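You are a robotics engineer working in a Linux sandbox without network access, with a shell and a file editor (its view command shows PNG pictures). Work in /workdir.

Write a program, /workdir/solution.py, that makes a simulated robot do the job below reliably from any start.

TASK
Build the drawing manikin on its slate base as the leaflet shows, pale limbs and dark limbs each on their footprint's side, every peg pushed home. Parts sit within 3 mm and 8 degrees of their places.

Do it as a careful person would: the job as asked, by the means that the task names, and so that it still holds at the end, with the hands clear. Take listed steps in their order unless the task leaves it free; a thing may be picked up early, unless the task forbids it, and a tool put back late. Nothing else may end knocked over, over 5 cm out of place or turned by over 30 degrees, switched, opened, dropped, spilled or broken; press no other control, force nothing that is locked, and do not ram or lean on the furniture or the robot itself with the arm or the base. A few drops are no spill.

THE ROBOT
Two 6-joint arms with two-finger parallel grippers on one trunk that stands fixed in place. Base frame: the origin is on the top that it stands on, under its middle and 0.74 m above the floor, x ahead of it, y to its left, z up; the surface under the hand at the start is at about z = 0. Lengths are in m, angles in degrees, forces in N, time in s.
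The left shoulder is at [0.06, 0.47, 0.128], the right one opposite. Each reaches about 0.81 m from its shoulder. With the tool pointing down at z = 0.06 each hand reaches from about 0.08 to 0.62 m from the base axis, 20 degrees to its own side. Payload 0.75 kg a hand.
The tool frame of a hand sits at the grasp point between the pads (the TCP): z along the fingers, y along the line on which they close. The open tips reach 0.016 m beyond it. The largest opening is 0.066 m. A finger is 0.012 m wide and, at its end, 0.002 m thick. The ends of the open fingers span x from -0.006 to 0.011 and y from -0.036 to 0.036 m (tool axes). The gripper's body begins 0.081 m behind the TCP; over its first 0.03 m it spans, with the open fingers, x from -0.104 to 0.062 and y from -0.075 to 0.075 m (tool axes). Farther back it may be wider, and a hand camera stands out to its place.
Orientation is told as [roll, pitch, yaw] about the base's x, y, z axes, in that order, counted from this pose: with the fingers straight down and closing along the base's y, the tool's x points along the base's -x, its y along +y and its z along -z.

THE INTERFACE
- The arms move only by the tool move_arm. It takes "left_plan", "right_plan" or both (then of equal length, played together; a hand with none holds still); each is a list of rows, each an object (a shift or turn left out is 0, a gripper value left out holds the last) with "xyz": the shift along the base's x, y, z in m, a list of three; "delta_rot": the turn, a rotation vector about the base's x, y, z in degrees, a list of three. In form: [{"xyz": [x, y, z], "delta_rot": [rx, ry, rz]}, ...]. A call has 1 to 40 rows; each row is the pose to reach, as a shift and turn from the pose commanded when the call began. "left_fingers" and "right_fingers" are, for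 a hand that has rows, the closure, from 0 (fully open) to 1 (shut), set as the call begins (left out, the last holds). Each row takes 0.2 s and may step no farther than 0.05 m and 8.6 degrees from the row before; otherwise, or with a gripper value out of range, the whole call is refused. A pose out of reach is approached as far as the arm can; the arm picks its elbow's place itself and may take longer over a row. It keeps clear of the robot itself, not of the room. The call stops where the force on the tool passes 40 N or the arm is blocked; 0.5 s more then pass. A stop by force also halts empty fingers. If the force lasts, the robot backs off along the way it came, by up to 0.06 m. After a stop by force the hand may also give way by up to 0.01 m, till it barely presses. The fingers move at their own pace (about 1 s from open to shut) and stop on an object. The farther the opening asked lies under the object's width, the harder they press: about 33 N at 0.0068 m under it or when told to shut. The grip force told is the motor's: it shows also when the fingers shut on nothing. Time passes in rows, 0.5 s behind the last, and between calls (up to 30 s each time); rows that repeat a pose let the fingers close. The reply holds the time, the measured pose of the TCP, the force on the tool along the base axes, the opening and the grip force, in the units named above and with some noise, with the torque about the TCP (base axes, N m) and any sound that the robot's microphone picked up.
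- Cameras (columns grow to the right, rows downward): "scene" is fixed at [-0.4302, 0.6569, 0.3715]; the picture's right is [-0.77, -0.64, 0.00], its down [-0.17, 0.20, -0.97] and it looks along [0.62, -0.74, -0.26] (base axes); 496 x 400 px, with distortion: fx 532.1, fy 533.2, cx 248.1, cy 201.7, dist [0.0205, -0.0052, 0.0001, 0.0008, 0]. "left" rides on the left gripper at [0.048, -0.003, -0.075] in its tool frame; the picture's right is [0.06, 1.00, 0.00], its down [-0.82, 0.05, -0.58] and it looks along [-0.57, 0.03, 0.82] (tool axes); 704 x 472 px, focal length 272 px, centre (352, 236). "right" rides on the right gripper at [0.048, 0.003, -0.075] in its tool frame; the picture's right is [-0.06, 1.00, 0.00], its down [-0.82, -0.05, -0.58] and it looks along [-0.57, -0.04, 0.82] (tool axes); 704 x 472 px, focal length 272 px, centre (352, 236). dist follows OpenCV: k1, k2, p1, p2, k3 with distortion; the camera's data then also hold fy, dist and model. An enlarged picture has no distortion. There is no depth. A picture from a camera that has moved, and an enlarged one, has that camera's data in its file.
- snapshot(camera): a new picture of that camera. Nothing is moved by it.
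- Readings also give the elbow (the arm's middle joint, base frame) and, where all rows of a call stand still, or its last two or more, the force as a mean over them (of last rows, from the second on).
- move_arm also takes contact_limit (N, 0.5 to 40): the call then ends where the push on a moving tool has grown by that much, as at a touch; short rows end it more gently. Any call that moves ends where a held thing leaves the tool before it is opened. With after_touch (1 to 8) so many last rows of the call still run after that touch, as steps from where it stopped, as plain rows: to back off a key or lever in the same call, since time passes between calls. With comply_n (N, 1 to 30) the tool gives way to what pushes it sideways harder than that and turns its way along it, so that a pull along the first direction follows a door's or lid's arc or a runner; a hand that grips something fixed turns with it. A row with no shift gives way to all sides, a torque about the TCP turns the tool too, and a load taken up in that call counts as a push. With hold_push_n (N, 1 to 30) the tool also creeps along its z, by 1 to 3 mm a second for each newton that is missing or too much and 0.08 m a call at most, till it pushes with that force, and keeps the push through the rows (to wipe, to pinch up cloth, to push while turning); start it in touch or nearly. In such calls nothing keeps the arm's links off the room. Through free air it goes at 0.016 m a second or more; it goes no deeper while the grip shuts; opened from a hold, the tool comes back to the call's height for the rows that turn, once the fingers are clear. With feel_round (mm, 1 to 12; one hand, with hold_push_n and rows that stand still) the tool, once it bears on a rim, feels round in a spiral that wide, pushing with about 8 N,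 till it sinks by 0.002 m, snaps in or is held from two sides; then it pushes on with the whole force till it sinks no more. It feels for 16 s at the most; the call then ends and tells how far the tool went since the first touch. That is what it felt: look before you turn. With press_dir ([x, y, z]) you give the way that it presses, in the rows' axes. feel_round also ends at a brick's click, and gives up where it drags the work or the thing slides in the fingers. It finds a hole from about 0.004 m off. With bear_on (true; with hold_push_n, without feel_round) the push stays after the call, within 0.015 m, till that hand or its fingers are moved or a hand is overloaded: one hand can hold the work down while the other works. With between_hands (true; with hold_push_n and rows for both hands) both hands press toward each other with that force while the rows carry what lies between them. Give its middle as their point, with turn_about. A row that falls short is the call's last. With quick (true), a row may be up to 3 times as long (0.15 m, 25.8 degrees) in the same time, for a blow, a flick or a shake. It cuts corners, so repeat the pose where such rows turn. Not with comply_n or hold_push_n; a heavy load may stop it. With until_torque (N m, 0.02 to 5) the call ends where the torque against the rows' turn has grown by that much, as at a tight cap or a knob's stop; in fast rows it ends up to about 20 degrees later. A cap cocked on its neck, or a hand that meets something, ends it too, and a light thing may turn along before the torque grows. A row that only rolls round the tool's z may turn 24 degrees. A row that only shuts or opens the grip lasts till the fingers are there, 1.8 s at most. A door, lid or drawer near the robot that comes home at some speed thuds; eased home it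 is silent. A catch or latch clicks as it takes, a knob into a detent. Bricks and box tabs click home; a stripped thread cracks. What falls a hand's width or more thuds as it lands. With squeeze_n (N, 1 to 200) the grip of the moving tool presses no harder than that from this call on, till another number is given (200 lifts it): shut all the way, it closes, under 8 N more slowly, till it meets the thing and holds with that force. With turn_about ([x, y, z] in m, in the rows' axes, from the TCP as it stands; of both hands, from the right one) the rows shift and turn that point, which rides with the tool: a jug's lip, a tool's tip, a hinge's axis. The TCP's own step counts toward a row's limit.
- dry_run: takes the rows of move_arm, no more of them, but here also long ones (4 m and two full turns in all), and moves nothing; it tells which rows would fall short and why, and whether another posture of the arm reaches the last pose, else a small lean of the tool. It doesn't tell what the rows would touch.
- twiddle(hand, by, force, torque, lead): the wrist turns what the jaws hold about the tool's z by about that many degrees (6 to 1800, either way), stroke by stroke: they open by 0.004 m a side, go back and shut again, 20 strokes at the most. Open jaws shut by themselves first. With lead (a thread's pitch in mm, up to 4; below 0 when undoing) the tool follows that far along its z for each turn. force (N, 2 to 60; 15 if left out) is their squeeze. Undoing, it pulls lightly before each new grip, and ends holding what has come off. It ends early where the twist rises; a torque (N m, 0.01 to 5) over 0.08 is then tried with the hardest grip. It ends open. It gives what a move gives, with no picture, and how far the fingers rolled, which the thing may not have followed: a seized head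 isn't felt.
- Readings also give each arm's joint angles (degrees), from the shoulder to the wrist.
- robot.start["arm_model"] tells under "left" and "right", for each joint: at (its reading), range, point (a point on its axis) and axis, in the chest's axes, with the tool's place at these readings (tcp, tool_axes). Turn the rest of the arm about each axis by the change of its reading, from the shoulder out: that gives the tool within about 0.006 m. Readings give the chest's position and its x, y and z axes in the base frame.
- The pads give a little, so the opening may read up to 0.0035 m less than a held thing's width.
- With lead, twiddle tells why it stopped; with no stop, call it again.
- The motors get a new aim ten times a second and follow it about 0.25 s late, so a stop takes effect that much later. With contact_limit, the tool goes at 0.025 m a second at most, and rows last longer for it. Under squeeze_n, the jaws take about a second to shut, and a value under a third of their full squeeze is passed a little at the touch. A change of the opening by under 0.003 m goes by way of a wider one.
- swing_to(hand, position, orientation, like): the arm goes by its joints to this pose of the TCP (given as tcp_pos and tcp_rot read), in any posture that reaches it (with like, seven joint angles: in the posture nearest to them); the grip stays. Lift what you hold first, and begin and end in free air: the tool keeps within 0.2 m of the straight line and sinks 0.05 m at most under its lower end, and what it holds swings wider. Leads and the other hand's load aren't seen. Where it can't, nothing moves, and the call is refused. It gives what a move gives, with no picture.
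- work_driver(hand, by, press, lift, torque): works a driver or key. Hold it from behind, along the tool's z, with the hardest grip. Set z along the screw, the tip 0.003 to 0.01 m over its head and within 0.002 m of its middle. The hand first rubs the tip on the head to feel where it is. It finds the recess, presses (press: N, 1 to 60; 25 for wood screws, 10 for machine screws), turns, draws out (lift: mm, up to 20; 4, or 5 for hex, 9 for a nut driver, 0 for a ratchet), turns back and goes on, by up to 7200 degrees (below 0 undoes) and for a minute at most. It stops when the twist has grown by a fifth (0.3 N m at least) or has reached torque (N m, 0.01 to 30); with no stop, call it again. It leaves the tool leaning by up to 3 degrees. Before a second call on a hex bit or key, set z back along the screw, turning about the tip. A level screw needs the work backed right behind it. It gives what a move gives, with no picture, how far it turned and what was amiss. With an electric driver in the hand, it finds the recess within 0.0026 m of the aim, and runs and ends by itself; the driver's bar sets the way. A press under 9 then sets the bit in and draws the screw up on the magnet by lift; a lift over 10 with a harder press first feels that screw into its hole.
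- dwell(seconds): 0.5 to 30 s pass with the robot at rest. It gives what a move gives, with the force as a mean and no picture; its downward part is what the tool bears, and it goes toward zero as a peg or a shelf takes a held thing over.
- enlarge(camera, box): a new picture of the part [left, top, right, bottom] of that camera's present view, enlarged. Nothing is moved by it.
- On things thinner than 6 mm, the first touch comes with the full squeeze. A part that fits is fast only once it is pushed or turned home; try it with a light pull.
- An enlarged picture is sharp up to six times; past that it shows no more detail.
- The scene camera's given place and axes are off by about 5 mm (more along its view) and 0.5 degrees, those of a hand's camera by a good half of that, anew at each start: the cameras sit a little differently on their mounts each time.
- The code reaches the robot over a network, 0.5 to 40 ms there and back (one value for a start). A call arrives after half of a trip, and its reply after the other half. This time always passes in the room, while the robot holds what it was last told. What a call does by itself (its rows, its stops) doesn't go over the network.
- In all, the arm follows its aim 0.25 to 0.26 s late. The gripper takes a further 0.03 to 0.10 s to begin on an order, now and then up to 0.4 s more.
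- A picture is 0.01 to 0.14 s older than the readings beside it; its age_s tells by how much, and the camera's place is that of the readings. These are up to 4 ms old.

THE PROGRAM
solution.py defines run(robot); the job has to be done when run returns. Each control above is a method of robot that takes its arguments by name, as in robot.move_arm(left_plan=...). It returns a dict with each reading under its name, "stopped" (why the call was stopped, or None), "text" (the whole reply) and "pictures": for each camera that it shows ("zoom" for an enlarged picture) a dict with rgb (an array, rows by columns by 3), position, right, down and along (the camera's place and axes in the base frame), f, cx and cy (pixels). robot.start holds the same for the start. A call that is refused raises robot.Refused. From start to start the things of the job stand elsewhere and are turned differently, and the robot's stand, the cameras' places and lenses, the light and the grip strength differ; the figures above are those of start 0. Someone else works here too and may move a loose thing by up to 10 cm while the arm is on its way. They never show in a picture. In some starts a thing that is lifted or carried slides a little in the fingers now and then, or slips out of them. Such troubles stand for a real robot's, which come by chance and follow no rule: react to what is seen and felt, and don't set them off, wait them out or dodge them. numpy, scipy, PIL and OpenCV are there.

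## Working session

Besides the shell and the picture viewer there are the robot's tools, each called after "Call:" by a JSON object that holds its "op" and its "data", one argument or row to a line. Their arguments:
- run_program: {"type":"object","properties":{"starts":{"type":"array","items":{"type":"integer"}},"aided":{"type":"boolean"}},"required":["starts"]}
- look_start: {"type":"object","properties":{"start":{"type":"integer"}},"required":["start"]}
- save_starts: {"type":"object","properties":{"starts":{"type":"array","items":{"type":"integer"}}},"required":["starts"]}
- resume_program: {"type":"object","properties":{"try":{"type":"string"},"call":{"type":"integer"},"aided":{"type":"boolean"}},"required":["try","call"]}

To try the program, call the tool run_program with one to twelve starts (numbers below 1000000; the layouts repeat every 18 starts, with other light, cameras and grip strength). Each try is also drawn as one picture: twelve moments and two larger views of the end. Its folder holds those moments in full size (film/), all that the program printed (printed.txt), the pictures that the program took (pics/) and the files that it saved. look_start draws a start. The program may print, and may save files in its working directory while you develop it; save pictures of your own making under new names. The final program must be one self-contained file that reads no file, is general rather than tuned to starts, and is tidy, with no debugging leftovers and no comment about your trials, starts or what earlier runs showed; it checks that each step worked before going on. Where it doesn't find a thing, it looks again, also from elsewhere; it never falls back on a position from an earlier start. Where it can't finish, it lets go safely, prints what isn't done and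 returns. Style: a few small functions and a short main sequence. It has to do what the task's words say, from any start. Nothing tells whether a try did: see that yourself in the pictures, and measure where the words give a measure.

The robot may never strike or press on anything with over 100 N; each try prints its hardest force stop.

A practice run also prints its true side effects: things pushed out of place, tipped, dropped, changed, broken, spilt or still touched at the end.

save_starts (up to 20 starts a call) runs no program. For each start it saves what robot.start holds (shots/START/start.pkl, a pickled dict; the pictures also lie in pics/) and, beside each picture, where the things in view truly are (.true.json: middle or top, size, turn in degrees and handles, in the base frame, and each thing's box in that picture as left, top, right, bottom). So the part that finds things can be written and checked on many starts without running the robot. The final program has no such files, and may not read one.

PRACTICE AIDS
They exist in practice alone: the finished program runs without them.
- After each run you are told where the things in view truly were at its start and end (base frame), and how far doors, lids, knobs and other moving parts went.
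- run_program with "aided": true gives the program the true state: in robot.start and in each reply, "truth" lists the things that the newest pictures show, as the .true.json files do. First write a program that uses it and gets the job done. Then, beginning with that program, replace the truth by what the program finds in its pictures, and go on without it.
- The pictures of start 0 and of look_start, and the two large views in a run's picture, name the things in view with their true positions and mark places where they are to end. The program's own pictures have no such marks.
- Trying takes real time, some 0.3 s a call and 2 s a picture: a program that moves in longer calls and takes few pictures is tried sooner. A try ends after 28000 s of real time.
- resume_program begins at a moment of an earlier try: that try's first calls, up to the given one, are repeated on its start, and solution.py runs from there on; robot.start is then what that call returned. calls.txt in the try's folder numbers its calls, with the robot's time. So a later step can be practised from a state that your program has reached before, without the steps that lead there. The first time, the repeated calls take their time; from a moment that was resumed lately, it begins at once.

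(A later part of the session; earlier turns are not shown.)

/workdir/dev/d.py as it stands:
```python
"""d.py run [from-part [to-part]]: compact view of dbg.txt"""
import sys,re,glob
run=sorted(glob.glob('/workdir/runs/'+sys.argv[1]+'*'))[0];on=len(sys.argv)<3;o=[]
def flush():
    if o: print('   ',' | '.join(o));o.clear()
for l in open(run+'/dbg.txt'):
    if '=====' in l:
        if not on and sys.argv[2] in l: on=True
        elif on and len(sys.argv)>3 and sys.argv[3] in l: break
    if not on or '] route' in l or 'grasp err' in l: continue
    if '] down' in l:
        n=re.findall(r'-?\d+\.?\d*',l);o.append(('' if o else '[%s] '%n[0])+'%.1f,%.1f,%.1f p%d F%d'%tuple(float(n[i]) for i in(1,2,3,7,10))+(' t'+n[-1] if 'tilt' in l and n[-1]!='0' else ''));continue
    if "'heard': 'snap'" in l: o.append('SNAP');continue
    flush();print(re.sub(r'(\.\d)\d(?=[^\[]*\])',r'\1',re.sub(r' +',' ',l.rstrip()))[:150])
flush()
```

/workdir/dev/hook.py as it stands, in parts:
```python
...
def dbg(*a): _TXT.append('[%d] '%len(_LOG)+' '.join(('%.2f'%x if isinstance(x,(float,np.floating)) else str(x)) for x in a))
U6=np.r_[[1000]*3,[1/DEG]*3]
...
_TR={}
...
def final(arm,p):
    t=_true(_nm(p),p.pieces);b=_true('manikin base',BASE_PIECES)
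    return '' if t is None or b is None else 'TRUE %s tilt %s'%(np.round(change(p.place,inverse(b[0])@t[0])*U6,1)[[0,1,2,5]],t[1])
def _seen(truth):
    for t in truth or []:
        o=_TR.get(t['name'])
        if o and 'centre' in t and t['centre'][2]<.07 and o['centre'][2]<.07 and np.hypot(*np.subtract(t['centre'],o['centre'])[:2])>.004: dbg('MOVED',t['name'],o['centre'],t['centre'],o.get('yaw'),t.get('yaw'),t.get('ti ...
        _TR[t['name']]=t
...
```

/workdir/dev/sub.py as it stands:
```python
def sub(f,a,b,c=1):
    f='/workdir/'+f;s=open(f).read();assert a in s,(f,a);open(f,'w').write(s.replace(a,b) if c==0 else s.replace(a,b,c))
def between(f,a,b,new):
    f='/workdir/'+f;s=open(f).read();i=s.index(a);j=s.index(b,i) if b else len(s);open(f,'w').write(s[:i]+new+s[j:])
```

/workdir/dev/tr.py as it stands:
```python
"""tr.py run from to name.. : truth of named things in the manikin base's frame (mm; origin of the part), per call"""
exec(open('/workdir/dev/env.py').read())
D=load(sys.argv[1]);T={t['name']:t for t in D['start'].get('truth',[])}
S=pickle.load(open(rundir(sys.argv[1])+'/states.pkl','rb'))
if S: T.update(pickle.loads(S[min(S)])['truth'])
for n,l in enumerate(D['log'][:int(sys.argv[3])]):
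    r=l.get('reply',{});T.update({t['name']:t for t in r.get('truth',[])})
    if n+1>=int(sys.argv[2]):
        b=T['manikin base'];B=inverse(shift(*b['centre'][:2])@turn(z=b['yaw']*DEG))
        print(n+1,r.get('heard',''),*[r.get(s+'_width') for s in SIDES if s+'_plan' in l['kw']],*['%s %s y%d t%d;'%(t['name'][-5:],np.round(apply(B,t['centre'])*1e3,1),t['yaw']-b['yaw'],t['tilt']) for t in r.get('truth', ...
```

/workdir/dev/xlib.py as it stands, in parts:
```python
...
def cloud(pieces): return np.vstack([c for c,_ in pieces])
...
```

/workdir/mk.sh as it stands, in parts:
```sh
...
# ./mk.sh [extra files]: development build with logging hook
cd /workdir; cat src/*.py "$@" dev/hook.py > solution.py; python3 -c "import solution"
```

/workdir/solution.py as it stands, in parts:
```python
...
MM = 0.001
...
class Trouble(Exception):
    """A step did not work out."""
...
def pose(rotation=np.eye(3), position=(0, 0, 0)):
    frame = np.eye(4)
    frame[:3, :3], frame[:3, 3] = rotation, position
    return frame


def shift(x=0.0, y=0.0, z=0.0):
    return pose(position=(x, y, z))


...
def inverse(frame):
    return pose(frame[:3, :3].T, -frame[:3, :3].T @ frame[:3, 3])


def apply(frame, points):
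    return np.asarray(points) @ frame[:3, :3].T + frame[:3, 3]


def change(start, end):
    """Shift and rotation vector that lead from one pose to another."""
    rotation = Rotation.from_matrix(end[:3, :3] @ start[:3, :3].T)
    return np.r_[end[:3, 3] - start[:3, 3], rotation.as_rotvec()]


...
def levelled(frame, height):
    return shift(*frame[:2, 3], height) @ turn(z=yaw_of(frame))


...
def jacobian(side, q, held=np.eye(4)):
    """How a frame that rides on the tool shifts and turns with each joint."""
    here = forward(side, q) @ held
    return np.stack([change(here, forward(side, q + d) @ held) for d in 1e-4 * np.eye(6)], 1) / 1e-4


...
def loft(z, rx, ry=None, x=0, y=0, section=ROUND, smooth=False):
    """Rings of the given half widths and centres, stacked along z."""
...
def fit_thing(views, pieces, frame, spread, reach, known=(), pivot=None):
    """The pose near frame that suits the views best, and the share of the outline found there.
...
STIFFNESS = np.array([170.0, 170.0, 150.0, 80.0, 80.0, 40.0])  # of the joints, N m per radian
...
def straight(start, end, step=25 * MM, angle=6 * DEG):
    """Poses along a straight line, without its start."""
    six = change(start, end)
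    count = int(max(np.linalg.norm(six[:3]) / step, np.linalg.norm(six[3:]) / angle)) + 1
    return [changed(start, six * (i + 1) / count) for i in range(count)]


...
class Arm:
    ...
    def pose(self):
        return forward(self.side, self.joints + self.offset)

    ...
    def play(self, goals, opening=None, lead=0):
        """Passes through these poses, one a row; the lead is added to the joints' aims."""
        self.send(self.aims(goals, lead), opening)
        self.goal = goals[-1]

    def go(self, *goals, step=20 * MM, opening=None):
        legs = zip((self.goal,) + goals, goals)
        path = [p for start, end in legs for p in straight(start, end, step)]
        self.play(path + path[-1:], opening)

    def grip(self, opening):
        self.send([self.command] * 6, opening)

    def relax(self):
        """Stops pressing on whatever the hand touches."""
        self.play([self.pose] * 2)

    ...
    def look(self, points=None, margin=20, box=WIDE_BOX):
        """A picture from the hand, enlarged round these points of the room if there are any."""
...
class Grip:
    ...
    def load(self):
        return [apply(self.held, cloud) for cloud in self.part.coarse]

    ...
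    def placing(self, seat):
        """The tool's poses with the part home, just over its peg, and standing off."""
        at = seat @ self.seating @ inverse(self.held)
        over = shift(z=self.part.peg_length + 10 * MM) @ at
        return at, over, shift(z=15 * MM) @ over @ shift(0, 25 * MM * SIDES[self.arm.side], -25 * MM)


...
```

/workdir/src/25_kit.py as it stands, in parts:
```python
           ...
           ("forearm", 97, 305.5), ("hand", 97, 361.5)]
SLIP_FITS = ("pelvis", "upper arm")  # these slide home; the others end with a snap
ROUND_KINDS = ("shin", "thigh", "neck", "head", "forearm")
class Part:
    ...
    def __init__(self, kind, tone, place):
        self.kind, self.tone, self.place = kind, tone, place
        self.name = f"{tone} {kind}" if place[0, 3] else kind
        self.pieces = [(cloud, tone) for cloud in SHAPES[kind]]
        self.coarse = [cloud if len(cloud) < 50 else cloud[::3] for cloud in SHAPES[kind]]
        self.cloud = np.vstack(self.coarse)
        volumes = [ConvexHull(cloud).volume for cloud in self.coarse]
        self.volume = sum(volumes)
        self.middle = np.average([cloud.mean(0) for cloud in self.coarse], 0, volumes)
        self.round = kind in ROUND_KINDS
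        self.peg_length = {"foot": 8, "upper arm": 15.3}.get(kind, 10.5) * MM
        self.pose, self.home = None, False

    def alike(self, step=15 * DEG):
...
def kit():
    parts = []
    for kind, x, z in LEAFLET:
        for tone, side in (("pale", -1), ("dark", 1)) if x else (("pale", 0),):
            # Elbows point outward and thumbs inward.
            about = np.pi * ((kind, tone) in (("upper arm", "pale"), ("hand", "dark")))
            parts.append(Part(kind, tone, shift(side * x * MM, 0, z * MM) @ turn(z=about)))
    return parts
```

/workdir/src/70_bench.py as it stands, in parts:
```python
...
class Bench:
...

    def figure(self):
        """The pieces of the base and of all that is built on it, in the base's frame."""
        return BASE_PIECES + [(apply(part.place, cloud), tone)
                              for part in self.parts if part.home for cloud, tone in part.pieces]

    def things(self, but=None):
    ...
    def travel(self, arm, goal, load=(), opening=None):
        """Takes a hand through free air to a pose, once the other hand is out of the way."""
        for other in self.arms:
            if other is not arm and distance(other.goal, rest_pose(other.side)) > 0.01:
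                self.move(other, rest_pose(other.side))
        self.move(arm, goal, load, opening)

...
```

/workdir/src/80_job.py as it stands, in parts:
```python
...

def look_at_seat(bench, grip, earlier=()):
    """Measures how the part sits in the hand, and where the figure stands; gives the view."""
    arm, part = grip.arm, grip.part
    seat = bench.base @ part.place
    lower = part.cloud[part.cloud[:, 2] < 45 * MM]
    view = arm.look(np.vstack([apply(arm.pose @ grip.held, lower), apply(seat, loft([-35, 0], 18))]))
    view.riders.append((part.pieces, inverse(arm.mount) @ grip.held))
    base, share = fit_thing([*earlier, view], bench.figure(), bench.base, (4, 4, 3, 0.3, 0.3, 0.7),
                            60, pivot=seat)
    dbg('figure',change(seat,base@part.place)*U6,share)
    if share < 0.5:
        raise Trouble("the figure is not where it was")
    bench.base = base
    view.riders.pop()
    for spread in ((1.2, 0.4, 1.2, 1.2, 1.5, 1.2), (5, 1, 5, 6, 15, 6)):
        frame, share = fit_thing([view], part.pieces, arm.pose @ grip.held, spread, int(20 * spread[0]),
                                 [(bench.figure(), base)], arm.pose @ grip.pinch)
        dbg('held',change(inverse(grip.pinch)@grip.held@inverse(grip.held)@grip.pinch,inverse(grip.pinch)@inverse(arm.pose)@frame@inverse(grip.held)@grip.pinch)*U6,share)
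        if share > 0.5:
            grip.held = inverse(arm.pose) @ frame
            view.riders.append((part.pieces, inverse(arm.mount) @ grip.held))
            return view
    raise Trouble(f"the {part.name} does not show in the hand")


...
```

```bash
cd /workdir && python3 dev/d.py 027 | grep -v "locate\|costs" | head -60
```

```text
[0] ===== head 304
[1] grip right 35.00 [ 52.5 -6.9 145.5 27.7 68.5 -147.5] [77.6 6.0 62.7 -2.9 76.5 5.3 ]
[10] width 30.00 32.00
[13] figure [ 5.6 -1.1 0.1 -0.0 0.1 -0.0] 0.88
[13] held [ 0.1 -0.0 -0.6 1.7 -1.1 -0.9] 0.85
[15] figure [-0.0 0.3 -0.3 0. 0.1 -0.1] 0.87
[15] held [-0. -0.0 0.0 0.0 0.0 0.1] 0.84
    [16] -0.2,0.2,16.1 p0 F13 | 1.3,0.2,12.5 p0 F13 | -0.2,0.3,10.5 p0 F12 | -0.1,-0.4,10.4 p0 F12 | -0.2,-0.2,8.5 p1 F11 | -0.2,-0.3,6.4 p1 F-1 | 0.1,-0.4,6.5 p1 F14 | 0.5,0.2,5.8 p2 F0 | 0.3,-0.1,5.9 p2 F10 | 0.1,-0.2,5.9 p3 F8 | -0.2,-0.7,6.0 p4 F17 | -0.4,0.8,5.0 p5 F7 | -0.2,-0.5,5.1 p5 F19 | 0.1,-0.4,4.2 p6 F13 | 0.1,0.0,4.1 p6 F16 | SNAP | -0.0,0.6,1.2 p7 F14
[35] check [-0.0 -0.1 0.2 -0.2 1.6 1.1] 0.88 0.86 TRUE [ -1. -0.3 0.9 -92. ] tilt 2
[36] ===== pale upper arm 340
[37] grip left 25.00 [-71.4 -15.9 153.4 -9.5 17.8 15.3] [-65.5 5.6 70.5 -16.8 85.1 41.0]
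[45] width 22.50 24.00
[48] figure [-0.8 2. 1.0 -0.1 -0.1 0.1] 0.83
[48] held [-0.7 -0.1 0.0 -0.2 -0.2 -0.1] 0.89
[50] figure [-0.2 -0.3 -0.4 0.0 -0. -0.0] 0.84
[50] held [ 0.0 0.0 0.2 -0.2 -0.0 0.0] 0.87
    [51] -0.7,-0.2,17.9 p0 F6 | 0.4,-0.0,15.4 p0 F8 | -0.6,0.6,14.6 p0 F8 | 0.0,-0.0,14.2 p0 F-7 | 0.2,0.8,12.0 p1 F5 | -0.8,0.3,8.1 p1 F7 | 0.6,-0.3,3.2 p1 F8 | -0.1,-0.4,0.1 p1 F8 | -0.3,-0.1,-0.1 p1 F10 | -0.0,-0.3,-0.1 p2 F8 t1 | 0.1,-0.3,-0.1 p2 F7 t1 | 0.1,-0.3,-0.2 p2 F12 t1
[66] check [ 0.1 0.1 0.0 -0.1 0.1 -0.2] 0.86 0.87 TRUE [0.1 0.8 0. 0. ] tilt 1
[67] ===== dark upper arm 371
[68] grip right 20.00 [ 70.3 -9.9 146.5 17.8 25.9 -37.9] [77.7 4.9 69.8 -2.0 85.3 5.3]
[76] width 22.50 24.00
[79] figure [ 1.6 -2.5 1.6 0.0 0.4 -0.4] 0.82
[79] held [-0.1 0.0 -0.5 0. 0.2 0.2] 0.87
[81] figure [ 0.0 0.8 -1.0 -0.0 -0.0 0.3] 0.78
[81] held [-0.0 0.0 0.2 -0.6 -0. 0.1] 0.78
    [82] -0.2,0.8,20.5 p0 F10 | -0.2,-0.8,18.2 p0 F10 | 0.6,0.4,15.6 p0 F-1 | -0.2,0.1,14.4 p0 F10 | -0.8,0.1,11.7 p0 F0 | -0.6,-0.1,8.8 p0 F10 | 0.6,-0.4,7.9 p0 F2 | 0.3,-0.5,7.0 p0 F4 | -0.1,-0.0,5.3 p0 F6 | 0.0,-0.7,3.2 p0 F8 | 0.2,0.0,0.7 p0 F9 | 0.2,0.2,0.0 p0 F10 | 0.1,-0.1,-0.1 p0 F11 | 0.1,-0.2,-0.4 p1 F9 t1 | -0.6,-1.5,-1.0 p2 F3 t2 | -0.4,0.7,-0.7 p2 F14 t1 | -0.3,0.7,-0.7 p2 F16 t1 | -0.3,0.7,-0.7 p2 F12 t1
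[103] check [ 0.0 0.0 -0.8 0.8 -0.2 0.3] 0.84 0.78 TRUE [0.5 0.4 0. 0. ] tilt 1
[104] ===== pale forearm 408
[105] grip left 20.00 [-64.7 -4.4 138.5 0.9 25.9 -1.8] [-69.6 -1.5 74.2 1.9 87.5 -6.4]
[114] width 16.40 17.50
[117] figure [-0.8 2.2 1.1 -0. -0.0 0.3] 0.80
[117] held [-0.1 0.0 0.0 0.6 -0.1 -0.2] 0.92
[119] figure [-0.0 -0.0 0.0 0. -0.0 0.0] 0.83
[119] held [-0.0 -0.0 0.0 0.0 -0.0 0.0] 0.90
    [120] 0.4,1.0,15.4 p0 F8 | -0.5,-1.1,11.4 p0 F6 | 0.6,-0.0,9.7 p0 F9 | -0.2,0.8,8.6 p0 F7 | -0.5,-0.1,7.0 p0 F5 | 0.3,-0.7,3.4 p0 F7 | 0.1,0.1,0.4 p0 F8 | 0.3,0.2,-2.1 p0 F9 t1 | 0.8,-0.3,-3.3 p0 F3 t1 | 1.9,-0.2,-3.7 p0 F10 t1 | 2.6,0.2,-4.9 p1 F10 t2 | 2.1,1.8,-5.3 p1 F9 t2 | 3.2,2.3,-6.9 p2 F6 t3 | 3.9,2.0,-8.0 p2 F11 t3 | 4.1,2.2,-8.2 p2 F9 t3 | 6.1,3.1,-10.3 p3 F15 t4 | 7.0,3.7,-11.7 p3 F10 t5 | 7.5,4.7,-12.7 p3 F14 t5 | 7.6,4.8,-13.0 p3 F14 t6 | 8.2,4.9,-14.7 p4 F16 t7 | 8.5,5.1,-15.7 p4 F15 t7 | 8.5,5.0,-16.2 p4 F18 t8 | 8.6,5.5,-17.4 p4 F15 t9 | 8.9,5.0,-18.9 p4 F16 t10 | 8.8,5.1,-20.4 p4 F14 t12 | 8.4,5.3,-21.9 p4 F14 t13 | 7.8,4.7,-23.4 p4 F12 t14 | 7.6,4.3,-24.9 p4 F14 t16 | 7.7,4.7,-25.7 p4 F12 t17 | 7.6,4.4,-27.6 p4 F13 t19 | 7.5,3.5,-30.3 p4 F13 t21 | 6.0,4.1,-31.2 p4 F10 t23 | 5.4,2.4,-35.0 p4 F12 t26 | 3.6,2.8,-37.2 p4 F11 t29 | 3.7,2.2,-40.7 p4 F11 t31 | 3.2,2.9,-42.2 p4 F11 t33 | 2.7,1.6,-45.0 p4 F11 t35 | 2.2,0.8,-47.9 p4 F13 t37 | 1.4,2.1,-47.8 p4 F12 t37 | 1.2,1.2,-51.0 p5 F12 t39 | 1.3,0.8,-55.9 p5 F12 t41 | 0.5,2.5,-56.8 p5 F10 t42 | -3.5,-0.4,-62.3 p5 F9 t45 | -2.7,1.9,-68.2 p5 F8 t47 | -2.0,1.5,-72.3 p5 F9 t49 | -3.0,2.1,-76.3 p5 F8 t50 | -1.8,1.6,-85.4 p5 F7 t51 | -1.4,2.0,-93.9 p5 F6 t51 | -2.2,1.9,-100.2 p5 F7 t52 | -1.1,0.9,-111.0 p5 F5 t52 | -0.7,2.1,-121.0 p5 F3 t52
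[171] MOVED manikin base [0.15, -0.0, 0.02] [0.17, -0.05, 0.04] -108.00 -108.00 19
[171] MOVED dark manikin foot [0.17, -0.02, 0.07] [0.19, -0.05, 0.03] -108.00 -108.00 20
    [171] 0.2,4.0,-128.6 p5 F3 t48
[172] MOVED manikin base [0.17, -0.05, 0.04] [0.19, 0.03, 0.05] -108.00 -108.00 0
[172] MOVED pale manikin foot [0.19, 0.06, 0.04] [0.15, 0.03, 0.0] -109.00 -109.00 0
[172] MOVED dark manikin foot [0.19, -0.05, 0.03] [0.14, -0.0, 0.0] -108.00 -108.00 0
[172] NOTE move_arm {'heard': 'thud'}
    [172] -1.6,2.8,-140.9 p5 F3 t89 | -1.8,3.7,-150.3 p5 F2 t89 | -1.4,4.2,-161.0 p5 F3 t89 | -1.9,4.5,-173.7 p5 F3 t89 | -1.3,4.4,-181.4 p5 F3 t89 | -1.4,4.9,-193.1 p5 F5 t89 | -2.0,5.2,-204.2 p5 F5 t89 | -2.0,5.8,-216.2 p5 F4 t89 | -1.9,5.1,-228.0 p5 F4 t89 | -1.9,5.5,-240.5 p5 F4 t89 | -1.5,4.7,-252.7 p5 F5 t89 | -1.4,5.7,-264.2 p5 F5 t89 | -1.6,6.1,-275.9 p5 F5 t89
[185] MOVED pale manikin upper arm [0.26, 0.02, 0.01] [0.2, 0.03, 0.07] 107.00 118.00 27
    [185] -1.9,5.3,-287.5 p5 F5 t89 | -0.7,1.6,-292.7 p5 F12 t89
[187] MOVED pale manikin upper arm [0.21, 0.0, 0.09] [0.2, 0.05, 0.06] 122.00 129.00 67
[187] MOVED pale manikin forearm [0.16, 0.17, 0.0] [0.12, 0.16, 0.07] -87.00 -93.00 47
    [187] -1.4,3.7,-301.4 p5 F8 t89
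[188] MOVED pale manikin upper arm [0.2, 0.05, 0.06] [0.27, 0.03, 0.07] 129.00 -176.00 89
[188] MOVED pale manikin forearm [0.12, 0.16, 0.07] [0.1, 0.11, 0.01] -93.00 -109.00 69
    [188] -1.4,4.0,-310.8 p5 F8 t89 | -0.2,0.7,-311.6 p5 F22 t89 | -0.0,0.1,-311.6 p5 F25 t89 | 0.0,-0.1,-311.7 p6 F29 t89 | 0.1,-0.4,-311.6 p7 F23 t89 | 0.3,-0.7,-311.5 p8 F22 t89 | 0.4,-0.7,-311.6 p9 F29 t89 | 0.3,-0.8,-311.6 p10 F26 t89 | 0.4,-0.7,-311.6 p10 F30 t89 | 0.4,-0.7,-311.6 p10 F32 t89
[198] MOVED pale manikin upper arm [0.29, 0.09, 0.07] [0.21, 0.03, 0.0] -161.00 90.00 95
[202] figure [-0.4 -0.0 1.0 0.0 -0.0 0.4] 0.41
[202] Traceback (most recent call last):
 File "solution.py", line 1347, in run
 _START[0]=_slim(proxy.start);_run(proxy)
 ~~~~^^^^^^^
 File "solution.py", line 1270, in run
 g=take(bench,part);place(bench,g);print(part.name,g.arm.snapped);let_go(bench,g)
 ~~~~~^^^^^^^^^
```

```bash
cd /workdir; python3 - <<'E'
exec(open('/workdir/dev/sub.py').read())
sub('src/25_kit.py','("pelvis", "upper arm")  # these slide home; the others end with a snap','("pelvis", "upper arm", "forearm", "hand")  # they slide home; the others snap')
sub('src/25_kit.py','''        self.pose, self.home = None, False
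''','''        self.pose, self.home, self.carrier = None, False, None
''')
sub('src/25_kit.py','''    return parts
''','''    for number, part in enumerate(parts[2:], 2):
        part.carrier = min(parts[:number], key=lambda other: np.linalg.norm(
            apply(other.place, other.cloud) - part.place[:3, 3], axis=1).min())
    return parts
''')
between('src/80_job.py','def look_at_seat','def run','''def see_seat(bench, part, views, spread=(4, 4, 3, 0.3, 0.3, 0.7)):
    """Notes where the figure stands; gives the pose in which the part is home."""
    base, share = fit_thing(views, bench.figure(), bench.base, spread, 60,
                            pivot=bench.base @ part.place)
    dbg('figure',change(bench.base@part.place,base@part.place)*U6,share)
    if share < 0.45:
        raise Trouble("the figure is not where it was")
    bench.base, carrier = base, part.carrier
    if carrier is None or carrier.kind not in SLIP_FITS:
        return base @ part.place
    # A carrier that is not fast has some play of its own.
    frame, share = fit_thing(views, carrier.pieces, base @ carrier.place,
                             (1, 1, 1, 0.5, 0.5, 0.01 if carrier.round else 1), 20,
                             [(bench.figure(but=carrier), base)], base @ part.place)
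    dbg('carrier',change(base@part.place,frame@inverse(carrier.place)@part.place)*U6,share)
    return frame @ inverse(carrier.place) @ part.place


def look_at_seat(bench, grip, earlier=()):
    """Measures how the part sits in the hand; gives the view and the part's seat."""
    arm, part = grip.arm, grip.part
    lower = apply(arm.pose @ grip.held, part.cloud[part.cloud[:, 2] < 45 * MM])
    view = arm.look(np.vstack([lower, apply(bench.base @ part.place, loft([-35, 0], 18))]))
    view.riders.append((part.pieces, inverse(arm.mount) @ grip.held))
    seat = see_seat(bench, part, [*earlier, view])
    view.riders.pop()
    for spread in ((1.2, 0.4, 1.2, 1.2, 1.5, 1.2), (5, 1, 5, 6, 15, 6)):
        frame, share = fit_thing([view], part.pieces, arm.pose @ grip.held, spread, int(20 * spread[0]),
                                 [(bench.figure(), bench.base)], arm.pose @ grip.pinch)
        dbg('held',change(np.eye(4),inverse(grip.pinch)@inverse(arm.pose)@frame@inverse(grip.held)@grip.pinch)*U6,share)
        if share > 0.55:
            grip.held = inverse(arm.pose) @ frame
            view.riders.append((part.pieces, inverse(arm.mount) @ grip.held))
            return view, seat
    raise Trouble(f"the {part.name} does not show in the hand")


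def press_home(grip, seat):
    """Lowers the part onto its peg, steering it to the middle, and pushes it as far as it goes."""
    arm, peg_top, slips = grip.arm, grip.part.peg_length, grip.part.kind in SLIP_FITS
    arm.snapped = False
    steer, push, waited = np.zeros(6), 0.0, 0
    height = change(seat, arm.pose @ grip.held)[2]
    while not arm.snapped and waited < 3 and height > (-0.7 if slips else -4) * MM:
        inside = height < peg_top - 2 * MM
        moves = jacobian(arm.side, arm.joints + arm.offset, grip.held)
        drop = 3 * MM if inside else np.clip((height - peg_top) / 2, 1.5 * MM, 4 * MM)
        arm.play([shift(z=max(height - drop, -1.5 * MM if slips else -5 * MM)) @ seat @ inverse(grip.held)],
                 lead=steer - push * moves[2] / STIFFNESS)
        miss = change(seat, arm.pose @ grip.held)
        dbg('down',miss*U6,push,arm.reply[arm.side+'_contact_force'],trunk())
        most = 12 if inside and not slips else 2 if miss[2] > 1.5 * MM else 0
        if height - miss[2] < 0.5 * MM:
            push, waited = push + 1, waited + (push >= most)
        push, height = min(push, most), miss[2]
        if not inside:
            steer -= 0.4 * np.linalg.solve(moves, miss * (1, 1, 0, 1, 1, 1))
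    arm.relax()


def place(bench, grip):
    """Carries a part to the figure and pushes it home."""
    arm, part = grip.arm, grip.part
    bench.base = levelled(bench.base, 0)
    bench.travel(arm, grip.placing(bench.base @ part.place)[2], grip.load())
    for _ in range(6):
        view, seat = look_at_seat(bench, grip)
        arm.go(grip.placing(seat)[1], step=10 * MM)
        _, seat = look_at_seat(bench, grip, [view])
        press_home(grip, seat @ grip.seating)
        if arm.snapped:
            return
        gap = change(look_at_seat(bench, grip)[1], arm.pose @ grip.held)[:3]
        dbg('gap',gap*1000,final(arm,part))
        if part.kind in SLIP_FITS and np.linalg.norm(gap) < 3 * MM:
            return
        lifted = shift(z=grip.placing(seat)[1][2, 3] - arm.pose[2, 3]) @ arm.pose
        arm.play(straight(arm.pose, lifted, 4 * MM))
        arm.go(grip.placing(seat)[2], step=10 * MM)
    raise Trouble(f"the {part.name} does not go home")


def let_go(bench, grip):
    """Opens the fingers, backs away, and checks that the part stays in its place."""
    arm, part = grip.arm, grip.part
    arm.grip(grip.opening)
    arm.go(shift(z=10 * MM) @ arm.goal @ shift(z=-60 * MM), step=12 * MM)
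    seat = bench.base @ part.place
    view = arm.look(apply(seat, np.vstack([part.cloud, loft([-35], 18)])))
    base, s0 = fit_thing([view], bench.figure(), bench.base, (2, 2, 2, 0.3, 0.3, 0.7), 30, [(part.pieces, seat)], seat)
    seat = base @ part.place
    frame, share = fit_thing([view], part.pieces, seat, (1, 1, 1.5, 1, 1, 4), 30, [(bench.figure(), base)], seat)
    dbg('check',change(seat,frame)*U6,s0,share,final(arm,part))
    part.home = True
    arm.go(arm.goal @ shift(z=-30 * MM))


''')
sub('src/70_bench.py','def figure(self):','def figure(self, but=None):')
sub('src/70_bench.py','''tone)
                              for part in self.parts if part.home for cloud''','''tone) for part in self.parts
                              if part.home and part is not but for cloud''')
s=open('src/80_job.py').read()+"    dbg('END',ending(robot,bench))\n";open('src/80_job.py','w').write(s)
sub('dev/hook.py','def _seen(','''def trunk():
    t=_TR.get('manikin chest');return 'tilt %d'%t['tilt'] if t and t['centre'][2]>.2 else ''
def ending(robot,bench):
    robot.snapshot(camera='scene');return '; '.join(p.name+' '+final(None,p)[5:] for p in bench.parts[6:])
def _seen(''')
E
./mk.sh; python3 -c "
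import solution
print([(p.name,p.carrier and p.carrier.name) for p in solution.kit()])"
```

```text
[('pale foot', None), ('dark foot', None), ('pale shin', 'pale foot'), ('dark shin', 'dark foot'), ('pale thigh', 'pale shin'), ('dark thigh', 'dark shin'), ('pelvis', 'pale thigh'), ('chest', 'pelvis'), ('neck', 'chest'), ('head', 'neck'), ('pale upper arm', 'chest'), ('dark upper arm', 'chest'), ('pale forearm', 'pale upper arm'), ('dark forearm', 'dark upper arm'), ('pale hand', 'pale forearm'), ('dark hand', 'dark forearm')]
```

Call:
{"op": "run_program", "data": {
  "starts": [0,5,6,7,10,11,12,13],
  "aided": true
}}

```text
start 0: the program ran to its end; ended at 418 s after 299 calls; force stops 0; side effects: none; picture: runs/028_start0/film.png
truly, at the start (base frame, m): manikin base middle [0.185, -0.041, 0.015], turned -71.0 degrees; pale manikin upper arm middle [0.122, 0.189, 0.022], turned 100.0 degrees; pale manikin forearm middle [0.188, 0.126, 0.042], turned -80.0 degrees; pale manikin hand middle [0.068, 0.178, 0.028], turned -80.0 degrees; dark manikin upper arm middle [0.096, -0.269, 0.022], turned -91.0 degrees; dark manikin forearm middle [0.152, -0.196, 0.042], turned -91.0 degrees; dark manikin hand middle [0.041, -0.266, 0.028], turned 89.0 degrees; manikin pelvis middle [0.214, 0.272, 0.039], turned -80.0 degrees; pale manikin foot middle [0.069, 0.11, 0.027], turned -80.0 degrees; pale manikin shin middle [0.192, 0.192, 0.051], turned -80.0 degrees; pale manikin thigh middle [0.251, 0.141, 0.053], turned -80.0 degrees; dark manikin foot middle [0.032, -0.199, 0.027], turned -91.0 degrees; dark manikin shin middle [0.166, -0.261, 0.051], turned -91.0 degrees; dark manikin thigh middle [0.217, -0.201, 0.053], turned -91.0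 degrees; manikin chest middle [0.2, -0.336, 0.045], turned -1.0 degrees; manikin neck middle [0.055, 0.25, 0.023], turned -80.0 degrees
truly, at the end (base frame, m): manikin base middle [0.185, -0.041, 0.015], turned -71.0 degrees; pale manikin upper arm middle [0.121, 0.189, 0.022], turned 100.0 degrees; pale manikin forearm middle [0.188, 0.125, 0.042], turned -80.0 degrees; pale manikin hand middle [0.067, 0.177, 0.028], turned -80.0 degrees; dark manikin upper arm middle [0.096, -0.269, 0.022], turned -91.0 degrees; dark manikin forearm middle [0.152, -0.196, 0.042], turned -91.0 degrees; dark manikin hand middle [0.041, -0.266, 0.028], turned 89.0 degrees; manikin pelvis middle [0.185, -0.041, 0.231], turned -71.0 degrees; pale manikin foot middle [0.17, -0.028, 0.04], turned -71.0 degrees; pale manikin shin middle [0.18, -0.025, 0.09], turned -92.0 degrees; pale manikin thigh middle [0.18, -0.025, 0.167], turned -85.0 degrees; dark manikin foot middle [0.181, -0.06, 0.04], turned -71.0 degrees; dark manikin shin middle [0.191, -0.057, 0.09], turned -58.0 degrees; dark manikin thigh middle [0.191, -0.057, 0.167], turned -57.0 degrees; manikin chest middle [0.185, -0.041, 0.287], turned -72.0 degrees; manikin neck middle [0.185, -0.041, 0.327], turned -166.0 degrees
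.py", line 1266, in run
    grip = take(bench, part)
  File "solution.py", line 1137, in take
    grip = choose_grip(bench, part)
  File "solution.py", line 1127, in choose_grip
    for arm in sorted(bench.arms, key=lambda arm: -part.pose[1, 3] * SIDES[arm.side]):
               ~~~~~~^^^^^^^^^^^^^^^^^^^^^^^^^^^^^^^^^^^^^^^^^^^^^^^^^^^^^^^^^^^^^^^^
  File "solution.py", line 1127, in <lambda>
    for arm in sorted(bench.arms, key=lambda arm: -part.pose[1, 3] * SIDES[arm.side]):
                                                   ~~~~~~~~~^^^^^^
TypeError: 'NoneType' object is not subscriptable

start 5: the program ran to its end; ended at 89 s after 54 calls; force stops 0; side effects: none; picture: runs/028_start5/film.png
truly, at the start (base frame, m): manikin base middle [0.18, 0.04, 0.015], turned -102.0 degrees; pale manikin upper arm middle [0.09, 0.264, 0.022], turned 95.0 degrees; pale manikin forearm middle [0.151, 0.195, 0.042], turned -85.0 degrees; pale manikin hand middle [0.035, 0.258, 0.028], turned -85.0 degrees; dark manikin upper arm middle [0.15, -0.192, 0.022], turned -83.0 degrees; dark manikin forearm middle [0.196, -0.112, 0.042], turned -83.0 degrees; dark manikin hand middle [0.095, -0.197, 0.028], turned 97.0 degrees; manikin pelvis middle [0.189, 0.339, 0.039], turned -85.0 degrees; pale manikin foot middle [0.031, 0.19, 0.027], turned -85.0 degrees; pale manikin shin middle [0.16, 0.261, 0.051], turned -85.0 degrees; pale manikin thigh middle [0.215, 0.205, 0.053], turned -85.0 degrees; dark manikin foot middle [0.077, -0.132, 0.027], turned -83.0 degrees; dark manikin shin middle [0.218, -0.175, 0.051], turned -83.0 degrees; dark manikin thigh middle [0.261, -0.11, 0.053], turned -83.0 degrees; manikin chest middle [0.262, -0.246, 0.045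], turned 7.0 degrees; manikin neck middle [0.029, 0.331, 0.023], turned -85.0 degrees
truly, at the end (base frame, m): manikin base middle [0.18, 0.04, 0.015], turned -102.0 degrees; pale manikin upper arm middle [0.09, 0.264, 0.022], turned 95.0 degrees; pale manikin forearm middle [0.151, 0.195, 0.042], turned -85.0 degrees; pale manikin hand middle [0.035, 0.258, 0.028], turned -85.0 degrees; dark manikin upper arm middle [0.15, -0.192, 0.022], turned -83.0 degrees; dark manikin forearm middle [0.196, -0.112, 0.042], turned -83.0 degrees; dark manikin hand middle [0.095, -0.197, 0.028], turned 97.0 degrees; manikin pelvis middle [0.189, 0.339, 0.039], turned -85.0 degrees; pale manikin foot middle [0.092, 0.181, 0.027], turned -94.0 degrees; pale manikin shin middle [0.16, 0.261, 0.051], turned -85.0 degrees; pale manikin thigh middle [0.215, 0.205, 0.053], turned -85.0 degrees; dark manikin foot middle [0.077, -0.132, 0.027], turned -83.0 degrees; dark manikin shin middle [0.218, -0.175, 0.051], turned -83.0 degrees; dark manikin thigh middle [0.261, -0.11, 0.053], turned -83.0 degrees; manikin chest middle [0.262, -0.246, 0.045], turned 7.0 degrees; manikin neck middle [0.029, 0.331, 0.023], turned -85.0 degrees
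Traceback (most recent call last):
  File "solution.py", line 1352, in run
    _START[0]=_slim(proxy.start);_run(proxy)
                                 ~~~~^^^^^^^
  File "solution.py", line 1266, in run
    grip = take(bench, part)
  File "solution.py", line 1143, in take
    look_at_part(bench, arm, part, (2, 2, 2, 0.2, 0.2, 2))
    ~~~~~~~~~~~~^^^^^^^^^^^^^^^^^^^^^^^^^^^^^^^^^^^^^^^^^^
  File "solution.py", line 1122, in look_at_part
    raise Trouble(f"the {part.name} is not where it was")
<run_path>.Trouble: the pale foot is not where it was

start 6: the program ran to its end; ended at 680 s after 515 calls; force stops 0; side effects: none; picture: runs/028_start6/film.png
truly, at the start (base frame, m): manikin base middle [0.204, 0.044, 0.015], turned -77.0 degrees; pale manikin upper arm middle [0.102, 0.266, 0.022], turned 102.0 degrees; pale manikin forearm middle [0.171, 0.206, 0.042], turned -78.0 degrees; pale manikin hand middle [0.048, 0.253, 0.028], turned -78.0 degrees; dark manikin forearm middle [0.158, -0.142, 0.042], turned -90.0 degrees; dark manikin hand middle [0.048, -0.214, 0.028], turned 90.0 degrees; manikin pelvis middle [0.19, 0.353, 0.039], turned -78.0 degrees; pale manikin foot middle [0.052, 0.185, 0.027], turned -78.0 degrees; pale manikin shin middle [0.172, 0.272, 0.051], turned -78.0 degrees; pale manikin thigh middle [0.233, 0.224, 0.053], turned -78.0 degrees; dark manikin foot middle [0.038, -0.147, 0.027], turned -90.0 degrees; dark manikin shin middle [0.173, -0.207, 0.051], turned -90.0 degrees; dark manikin thigh middle [0.223, -0.146, 0.053], turned -90.0 degrees; manikin chest middle [0.208, -0.281, 0.045], turned 0.0 degrees; manikin neck middle [0.033, 0.324, 0.023], turned -78.0 degrees; manikin head middle [0.048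, -0.287, 0.031], turned -90.0 degrees
truly, at the end (base frame, m): manikin base middle [0.204, 0.045, 0.015], turned -77.0 degrees; pale manikin upper arm middle [0.189, 0.112, 0.303], turned 103.0 degrees; pale manikin forearm middle [0.183, 0.141, 0.338], turned -50.0 degrees; pale manikin hand middle [0.183, 0.139, 0.38], turned -77.0 degrees; dark manikin upper arm middle [0.219, -0.022, 0.303], turned -77.0 degrees; dark manikin forearm middle [0.226, -0.05, 0.338], turned -106.0 degrees; dark manikin hand middle [0.225, -0.048, 0.38], turned 103.0 degrees; manikin pelvis middle [0.204, 0.045, 0.231], turned -77.0 degrees; pale manikin foot middle [0.191, 0.059, 0.04], turned -77.0 degrees; pale manikin shin middle [0.2, 0.061, 0.09], turned -79.0 degrees; pale manikin thigh middle [0.2, 0.061, 0.167], turned -80.0 degrees; dark manikin foot middle [0.198, 0.026, 0.04], turned -77.0 degrees; dark manikin shin middle [0.208, 0.028, 0.09], turned -63.0 degrees; dark manikin thigh middle [0.208, 0.028, 0.167], turned -64.0 degrees; manikin chest middle [0.204, 0.045, 0.287], turned -77.0 degrees; manikin neck middle [0.204, 0.045, 0.327], turned -170.0 degrees

start 7: the program ran to its end; ended at 701 s after 518 calls; force stops 0; side effects: none; picture: runs/028_start7/film.png
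truly, at the start (base frame, m): manikin base middle [0.169, 0.004, 0.015], turned -108.0 degrees; pale manikin upper arm middle [0.123, 0.245, 0.022], turned 102.0 degrees; pale manikin forearm middle [0.191, 0.183, 0.042], turned -78.0 degrees; pale manikin hand middle [0.069, 0.232, 0.028], turned -78.0 degrees; dark manikin upper arm middle [0.122, -0.222, 0.022], turned -87.0 degrees; dark manikin forearm middle [0.173, -0.146, 0.042], turned -87.0 degrees; dark manikin hand middle [0.067, -0.224, 0.028], turned 93.0 degrees; manikin pelvis middle [0.213, 0.331, 0.039], turned -78.0 degrees; pale manikin foot middle [0.073, 0.164, 0.027], turned -78.0 degrees; pale manikin shin middle [0.193, 0.25, 0.051], turned -78.0 degrees; pale manikin thigh middle [0.254, 0.201, 0.053], turned -78.0 degrees; dark manikin foot middle [0.054, -0.157, 0.027], turned -87.0 degrees; dark manikin shin middle [0.192, -0.21, 0.051], turned -87.0 degrees; dark manikin thigh middle [0.238, -0.147, 0.053], turned -87.0 degrees; manikin chest middle [0.231, -0.283, 0.045], turned 3.0 degrees; manikin neck middle [0.055, 0.304, 0.023], turned -78.0 degrees
truly, at the end (base frame, m): manikin base middle [0.169, 0.004, 0.015], turned -108.0 degrees; pale manikin upper arm middle [0.189, 0.07, 0.303], turned 73.0 degrees; pale manikin forearm middle [0.198, 0.097, 0.338], turned -80.0 degrees; pale manikin hand middle [0.197, 0.095, 0.38], turned -109.0 degrees; dark manikin upper arm middle [0.149, -0.062, 0.303], turned -107.0 degrees; dark manikin forearm middle [0.14, -0.09, 0.338], turned -118.0 degrees; dark manikin hand middle [0.141, -0.087, 0.38], turned 72.0 degrees; manikin pelvis middle [0.169, 0.004, 0.231], turned -108.0 degrees; pale manikin foot middle [0.165, 0.023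, 0.04], turned -108.0 degrees; pale manikin shin middle [0.174, 0.02, 0.09], turned -92.0 degrees; pale manikin thigh middle [0.174, 0.02, 0.167], turned -94.0 degrees; dark manikin foot middle [0.154, -0.009, 0.04], turned -108.0 degrees; dark manikin shin middle [0.164, -0.012, 0.09], turned -88.0 degrees; dark manikin thigh middle [0.164, -0.012, 0.167], turned -60.0 degrees; manikin chest middle [0.169, 0.004, 0.287], turned -107.0 degrees; manikin neck middle [0.169, 0.004, 0.327], turned -156.0 degrees

start 10: the program ran to its end; ended at 442 s after 328 calls; force stops 0; side effects: none; picture: runs/028_start10/film.png
truly, at the start (base frame, m): manikin base middle [0.162, -0.059, 0.015], turned -102.0 degrees; pale manikin upper arm middle [0.137, 0.212, 0.022], turned 81.0 degrees; pale manikin forearm middle [0.18, 0.131, 0.042], turned -99.0 degrees; pale manikin hand middle [0.083, 0.219, 0.028], turned -99.0 degrees; dark manikin upper arm middle [0.128, -0.281, 0.022], turned -95.0 degrees; dark manikin forearm middle [0.189, -0.212, 0.042], turned -95.0 degrees; dark manikin hand middle [0.073, -0.274, 0.028], turned 85.0 degrees; manikin pelvis middle [0.251, 0.261, 0.039], turned -99.0 degrees; pale manikin foot middle [0.062, 0.155, 0.027], turned -99.0 degrees; pale manikin shin middle [0.205, 0.193, 0.051], turned -99.0 degrees; pale manikin thigh middle [0.245, 0.125, 0.053], turned -99.0 degrees; dark manikin foot middle [0.069, -0.207, 0.027], turned -95.0 degrees; dark manikin shin middle [0.198, -0.278, 0.051], turned -95.0 degrees; dark manikin thigh middle [0.253, -0.223, 0.053], turned -95.0 degrees; manikin chest middle [0.227, -0.356, 0.045], turned -5.0 degrees; manikin neck middle [0.094, 0.291, 0.023], turned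 -99.0 degrees
truly, at the end (base frame, m): manikin base middle [0.162, -0.059, 0.015], turned -102.0 degrees; pale manikin upper arm middle [0.136, 0.214, 0.022], turned 81.0 degrees; pale manikin forearm middle [0.178, 0.132, 0.042], turned -99.0 degrees; pale manikin hand middle [0.082, 0.221, 0.028], turned -99.0 degrees; dark manikin upper arm middle [0.128, -0.281, 0.022], turned -95.0 degrees; dark manikin forearm middle [0.189, -0.213, 0.042], turned -95.0 degrees; dark manikin hand middle [0.073, -0.275, 0.028], turned 85.0 degrees; manikin pelvis middle [0.162, -0.059, 0.231], turned -102.0 degrees; pale manikin foot middle [0.156, -0.04, 0.04], turned -102.0 degrees; pale manikin shin middle [0.166, -0.042, 0.09], turned -110.0 degrees; pale manikin thigh middle [0.166, -0.042, 0.167], turned -121.0 degrees; dark manikin foot middle [0.149, -0.074, 0.04], turned -101.0 degrees; dark manikin shin middle [0.159, -0.076, 0.09], turned -81.0 degrees; dark manikin thigh middle [0.159, -0.076, 0.167], turned -88.0 degrees; manikin chest middle [0.162, -0.059, 0.287], turned -102.0 degrees; manikin neck middle [0.162, -0.059, 0.327], turned 28.0 degrees
.py", line 1266, in run
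    grip = take(bench, part)
  File "solution.py", line 1137, in take
    grip = choose_grip(bench, part)
  File "solution.py", line 1127, in choose_grip
    for arm in sorted(bench.arms, key=lambda arm: -part.pose[1, 3] * SIDES[arm.side]):
               ~~~~~~^^^^^^^^^^^^^^^^^^^^^^^^^^^^^^^^^^^^^^^^^^^^^^^^^^^^^^^^^^^^^^^^
  File "solution.py", line 1127, in <lambda>
    for arm in sorted(bench.arms, key=lambda arm: -part.pose[1, 3] * SIDES[arm.side]):
                                                   ~~~~~~~~~^^^^^^
TypeError: 'NoneType' object is not subscriptable

start 11: the program ran to its end; ended at 14 s after 11 calls; force stops 0; side effects: none; picture: runs/028_start11/film.png
truly, at the start (base frame, m): manikin base middle [0.157, 0.011, 0.015], turned -72.0 degrees; pale manikin upper arm middle [0.141, 0.228, 0.022], turned 85.0 degrees; pale manikin forearm middle [0.19, 0.15, 0.042], turned -95.0 degrees; pale manikin hand middle [0.086, 0.231, 0.028], turned -95.0 degrees; dark manikin upper arm middle [0.116, -0.239, 0.022], turned -99.0 degrees; dark manikin forearm middle [0.182, -0.175, 0.042], turned -99.0 degrees; dark manikin hand middle [0.062, -0.228, 0.028], turned 81.0 degrees; manikin pelvis middle [0.251, 0.285, 0.039], turned -95.0 degrees; pale manikin foot middle [0.07, 0.165, 0.027], turned -95.0 degrees; pale manikin shin middle [0.21, 0.213, 0.051], turned -95.0 degrees; pale manikin thigh middle [0.255, 0.149, 0.053], turned -95.0 degrees; dark manikin foot middle [0.062, -0.161, 0.027], turned -99.0 degrees; dark manikin shin middle [0.186, -0.241, 0.051], turned -99.0 degrees; dark manikin thigh middle [0.245, -0.19, 0.053], turned -99.0 degrees; manikin chest middle [0.209, -0.321, 0.045], turned -9.0 degrees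; manikin neck middle [0.092, 0.303, 0.023], turned -95.0 degrees
truly, at the end (base frame, m): manikin base middle [0.157, 0.011, 0.015], turned -72.0 degrees; pale manikin upper arm middle [0.141, 0.228, 0.022], turned 85.0 degrees; pale manikin forearm middle [0.19, 0.15, 0.042], turned -95.0 degrees; pale manikin hand middle [0.086, 0.231, 0.028], turned -95.0 degrees; dark manikin upper arm middle [0.116, -0.239, 0.022], turned -99.0 degrees; dark manikin forearm middle [0.182, -0.175, 0.042], turned -99.0 degrees; dark manikin hand middle [0.062, -0.228, 0.028], turned 81.0 degrees; manikin pelvis middle [0.251, 0.285, 0.039], turned -95.0 degrees; pale manikin foot middle [0.07, 0.165, 0.027], turned -95.0 degrees; pale manikin shin middle [0.21, 0.213, 0.051], turned -95.0 degrees; pale manikin thigh middle [0.255, 0.149, 0.053], turned -95.0 degrees; dark manikin foot middle [0.062, -0.161, 0.027], turned -99.0 degrees; dark manikin shin middle [0.186, -0.241, 0.051], turned -99.0 degrees; dark manikin thigh middle [0.245, -0.19, 0.053], turned -99.0 degrees; manikin chest middle [0.209, -0.321, 0.045], turned -9.0 degrees; manikin neck middle [0.092, 0.303, 0.023], turned -95.0 degrees
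File "solution.py", line 764, in play
    self.send(self.aims(goals, lead), opening)
    ~~~~~~~~~^^^^^^^^^^^^^^^^^^^^^^^^^^^^^^^^^
  File "solution.py", line 755, in send
    reply = self.robot.move_arm(**self.plan(batch), **fingers)
  File "solution.py", line 1316, in call
    try: r=getattr(s._r,name)(**kw)
           ~~~~~~~~~~~~~~~~~~^^^^^^
           ~~~~~~~~~~~~^^
Refused: row 1 steps farther than a row can; nothing moved

start 12: the program ran to its end; ended at 343 s after 239 calls; force stops 0; side effects: none; picture: runs/028_start12/film.png
truly, at the start (base frame, m): manikin base middle [0.21, -0.058, 0.015], turned -75.0 degrees; pale manikin upper arm middle [0.104, 0.188, 0.022], turned 99.0 degrees; pale manikin forearm middle [0.17, 0.124, 0.042], turned -81.0 degrees; pale manikin hand middle [0.05, 0.178, 0.028], turned -81.0 degrees; dark manikin upper arm middle [0.132, -0.281, 0.022], turned -91.0 degrees; dark manikin forearm middle [0.189, -0.208, 0.042], turned -91.0 degrees; dark manikin hand middle [0.077, -0.278, 0.028], turned 89.0 degrees; manikin pelvis middle [0.197, 0.27, 0.039], turned -81.0 degrees; pale manikin foot middle [0.05, 0.11, 0.027], turned -81.0 degrees; pale manikin shin middle [0.174, 0.19, 0.051], turned -81.0 degrees; pale manikin thigh middle [0.233, 0.139, 0.053], turned -81.0 degrees; dark manikin foot middle [0.069, -0.211, 0.027], turned -91.0 degrees; dark manikin shin middle [0.202, -0.274, 0.051], turned -91.0 degrees; dark manikin thigh middle [0.254, -0.215, 0.053], turned -91.0 degrees; manikin chest middle [0.235, -0.35, 0.045], turned -1.0 degrees; manikin neck middle [0.038, 0.25, 0.023], turned -81.0 degrees
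truly, at the end (base frame, m): manikin base middle [0.21, -0.058, 0.015], turned -75.0 degrees; pale manikin upper arm middle [0.104, 0.188, 0.022], turned 99.0 degrees; pale manikin forearm middle [0.17, 0.124, 0.042], turned -81.0 degrees; pale manikin hand middle [0.05, 0.178, 0.028], turned -81.0 degrees; dark manikin upper arm middle [0.131, -0.281, 0.022], turned -91.0 degrees; dark manikin forearm middle [0.188, -0.209, 0.042], turned -91.0 degrees; dark manikin hand middle [0.076, -0.278, 0.028], turned 89.0 degrees; manikin pelvis middle [0.21, -0.058, 0.231], turned -76.0 degrees; pale manikin foot middle [0.196, -0.044, 0.04], turned -76.0 degrees; pale manikin shin middle [0.206, -0.041, 0.09], turned -82.0 degrees; pale manikin thigh middle [0.206, -0.041, 0.167], turned -81.0 degrees; dark manikin foot middle [0.205, -0.077, 0.04], turned -75.0 degrees; dark manikin shin middle [0.214, -0.074, 0.09], turned -49.0 degrees; dark manikin thigh middle [0.214, -0.074, 0.167], turned -31.0 degrees; manikin chest middle [0.17, -0.302, 0.045], turned -5.0 degrees; manikin neck middle [0.038, 0.25, 0.023], turned -81.0 degrees
Traceback (most recent call last):
  File "solution.py", line 1352, in run
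    _START[0]=_slim(proxy.start);_run(proxy)
                                 ~~~~^^^^^^^
  File "solution.py", line 1266, in run
    grip = take(bench, part)
  File "solution.py", line 1143, in take
    look_at_part(bench, arm, part, (2, 2, 2, 0.2, 0.2, 2))
    ~~~~~~~~~~~~^^^^^^^^^^^^^^^^^^^^^^^^^^^^^^^^^^^^^^^^^^
  File "solution.py", line 1122, in look_at_part
    raise Trouble(f"the {part.name} is not where it was")
<run_path>.Trouble: the chest is not where it was

start 13: the program ran to its end; ended at 479 s after 378 calls; force stops 0; side effects: none; picture: runs/028_start13/film.png
truly, at the start (base frame, m): manikin base middle [0.158, -0.014, 0.015], turned -71.0 degrees; pale manikin upper arm middle [0.141, 0.25, 0.022], turned 91.0 degrees; pale manikin forearm middle [0.197, 0.177, 0.042], turned -89.0 degrees; pale manikin hand middle [0.086, 0.247, 0.028], turned -89.0 degrees; dark manikin forearm middle [0.141, -0.175, 0.042], turned -85.0 degrees; dark manikin hand middle [0.038, -0.256, 0.028], turned 95.0 degrees; manikin pelvis middle [0.245, 0.317, 0.039], turned -89.0 degrees; pale manikin foot middle [0.077, 0.18, 0.027], turned -89.0 degrees; pale manikin shin middle [0.211, 0.242, 0.051], turned -89.0 degrees; pale manikin thigh middle [0.262, 0.182, 0.053], turned -89.0 degrees; dark manikin foot middle [0.022, -0.19, 0.027], turned -85.0 degrees; dark manikin shin middle [0.162, -0.239, 0.051], turned -85.0 degrees; dark manikin thigh middle [0.206, -0.175, 0.053], turned -85.0 degrees; manikin chest middle [0.203, -0.31, 0.045], turned 5.0 degrees; manikin neck middle [0.085, 0.32, 0.023], turned -89.0 degrees; manikin head middle [0.044, -0.329, 0.031], turned -85.0 degrees
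truly, at the end (base frame, m): manikin base middle [0.158, -0.014, 0.015], turned -71.0 degrees; pale manikin upper arm middle [0.141, 0.248, 0.022], turned 91.0 degrees; pale manikin forearm middle [0.197, 0.176, 0.042], turned -89.0 degrees; pale manikin hand middle [0.086, 0.245, 0.028], turned -89.0 degrees; dark manikin upper arm middle [0.093, -0.253, 0.022], turned -85.0 degrees; dark manikin forearm middle [0.141, -0.175, 0.042], turned -85.0 degrees; dark manikin hand middle [0.038, -0.256, 0.028], turned 95.0 degrees; manikin pelvis middle [0.158, -0.015, 0.231], turned -71.0 degrees; pale manikin foot middle [0.143, -0.001, 0.04], turned -71.0 degrees; pale manikin shin middle [0.152, 0.002, 0.09], turned -101.0 degrees; pale manikin thigh middle [0.152, 0.002, 0.167], turned -114.0 degrees; dark manikin foot middle [0.154, -0.034, 0.04], turned -71.0 degrees; dark manikin shin middle [0.163, -0.03, 0.09], turned -54.0 degrees; dark manikin thigh middle [0.163, -0.03, 0.167], turned -24.0 degrees; manikin chest middle [0.158, -0.015, 0.287], turned -71.0 degrees; manikin neck middle [0.158, -0.015, 0.327], turned 140.0 degrees
.py", line 1266, in run
    grip = take(bench, part)
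  File "solution.py", line 1137, in take
    grip = choose_grip(bench, part)
  File "solution.py", line 1127, in choose_grip
    for arm in sorted(bench.arms, key=lambda arm: -part.pose[1, 3] * SIDES[arm.side]):
               ~~~~~~^^^^^^^^^^^^^^^^^^^^^^^^^^^^^^^^^^^^^^^^^^^^^^^^^^^^^^^^^^^^^^^^
  File "solution.py", line 1127, in <lambda>
    for arm in sorted(bench.arms, key=lambda arm: -part.pose[1, 3] * SIDES[arm.side]):
                                                   ~~~~~~~~~^^^^^^
TypeError: 'NoneType' object is not subscriptable
```

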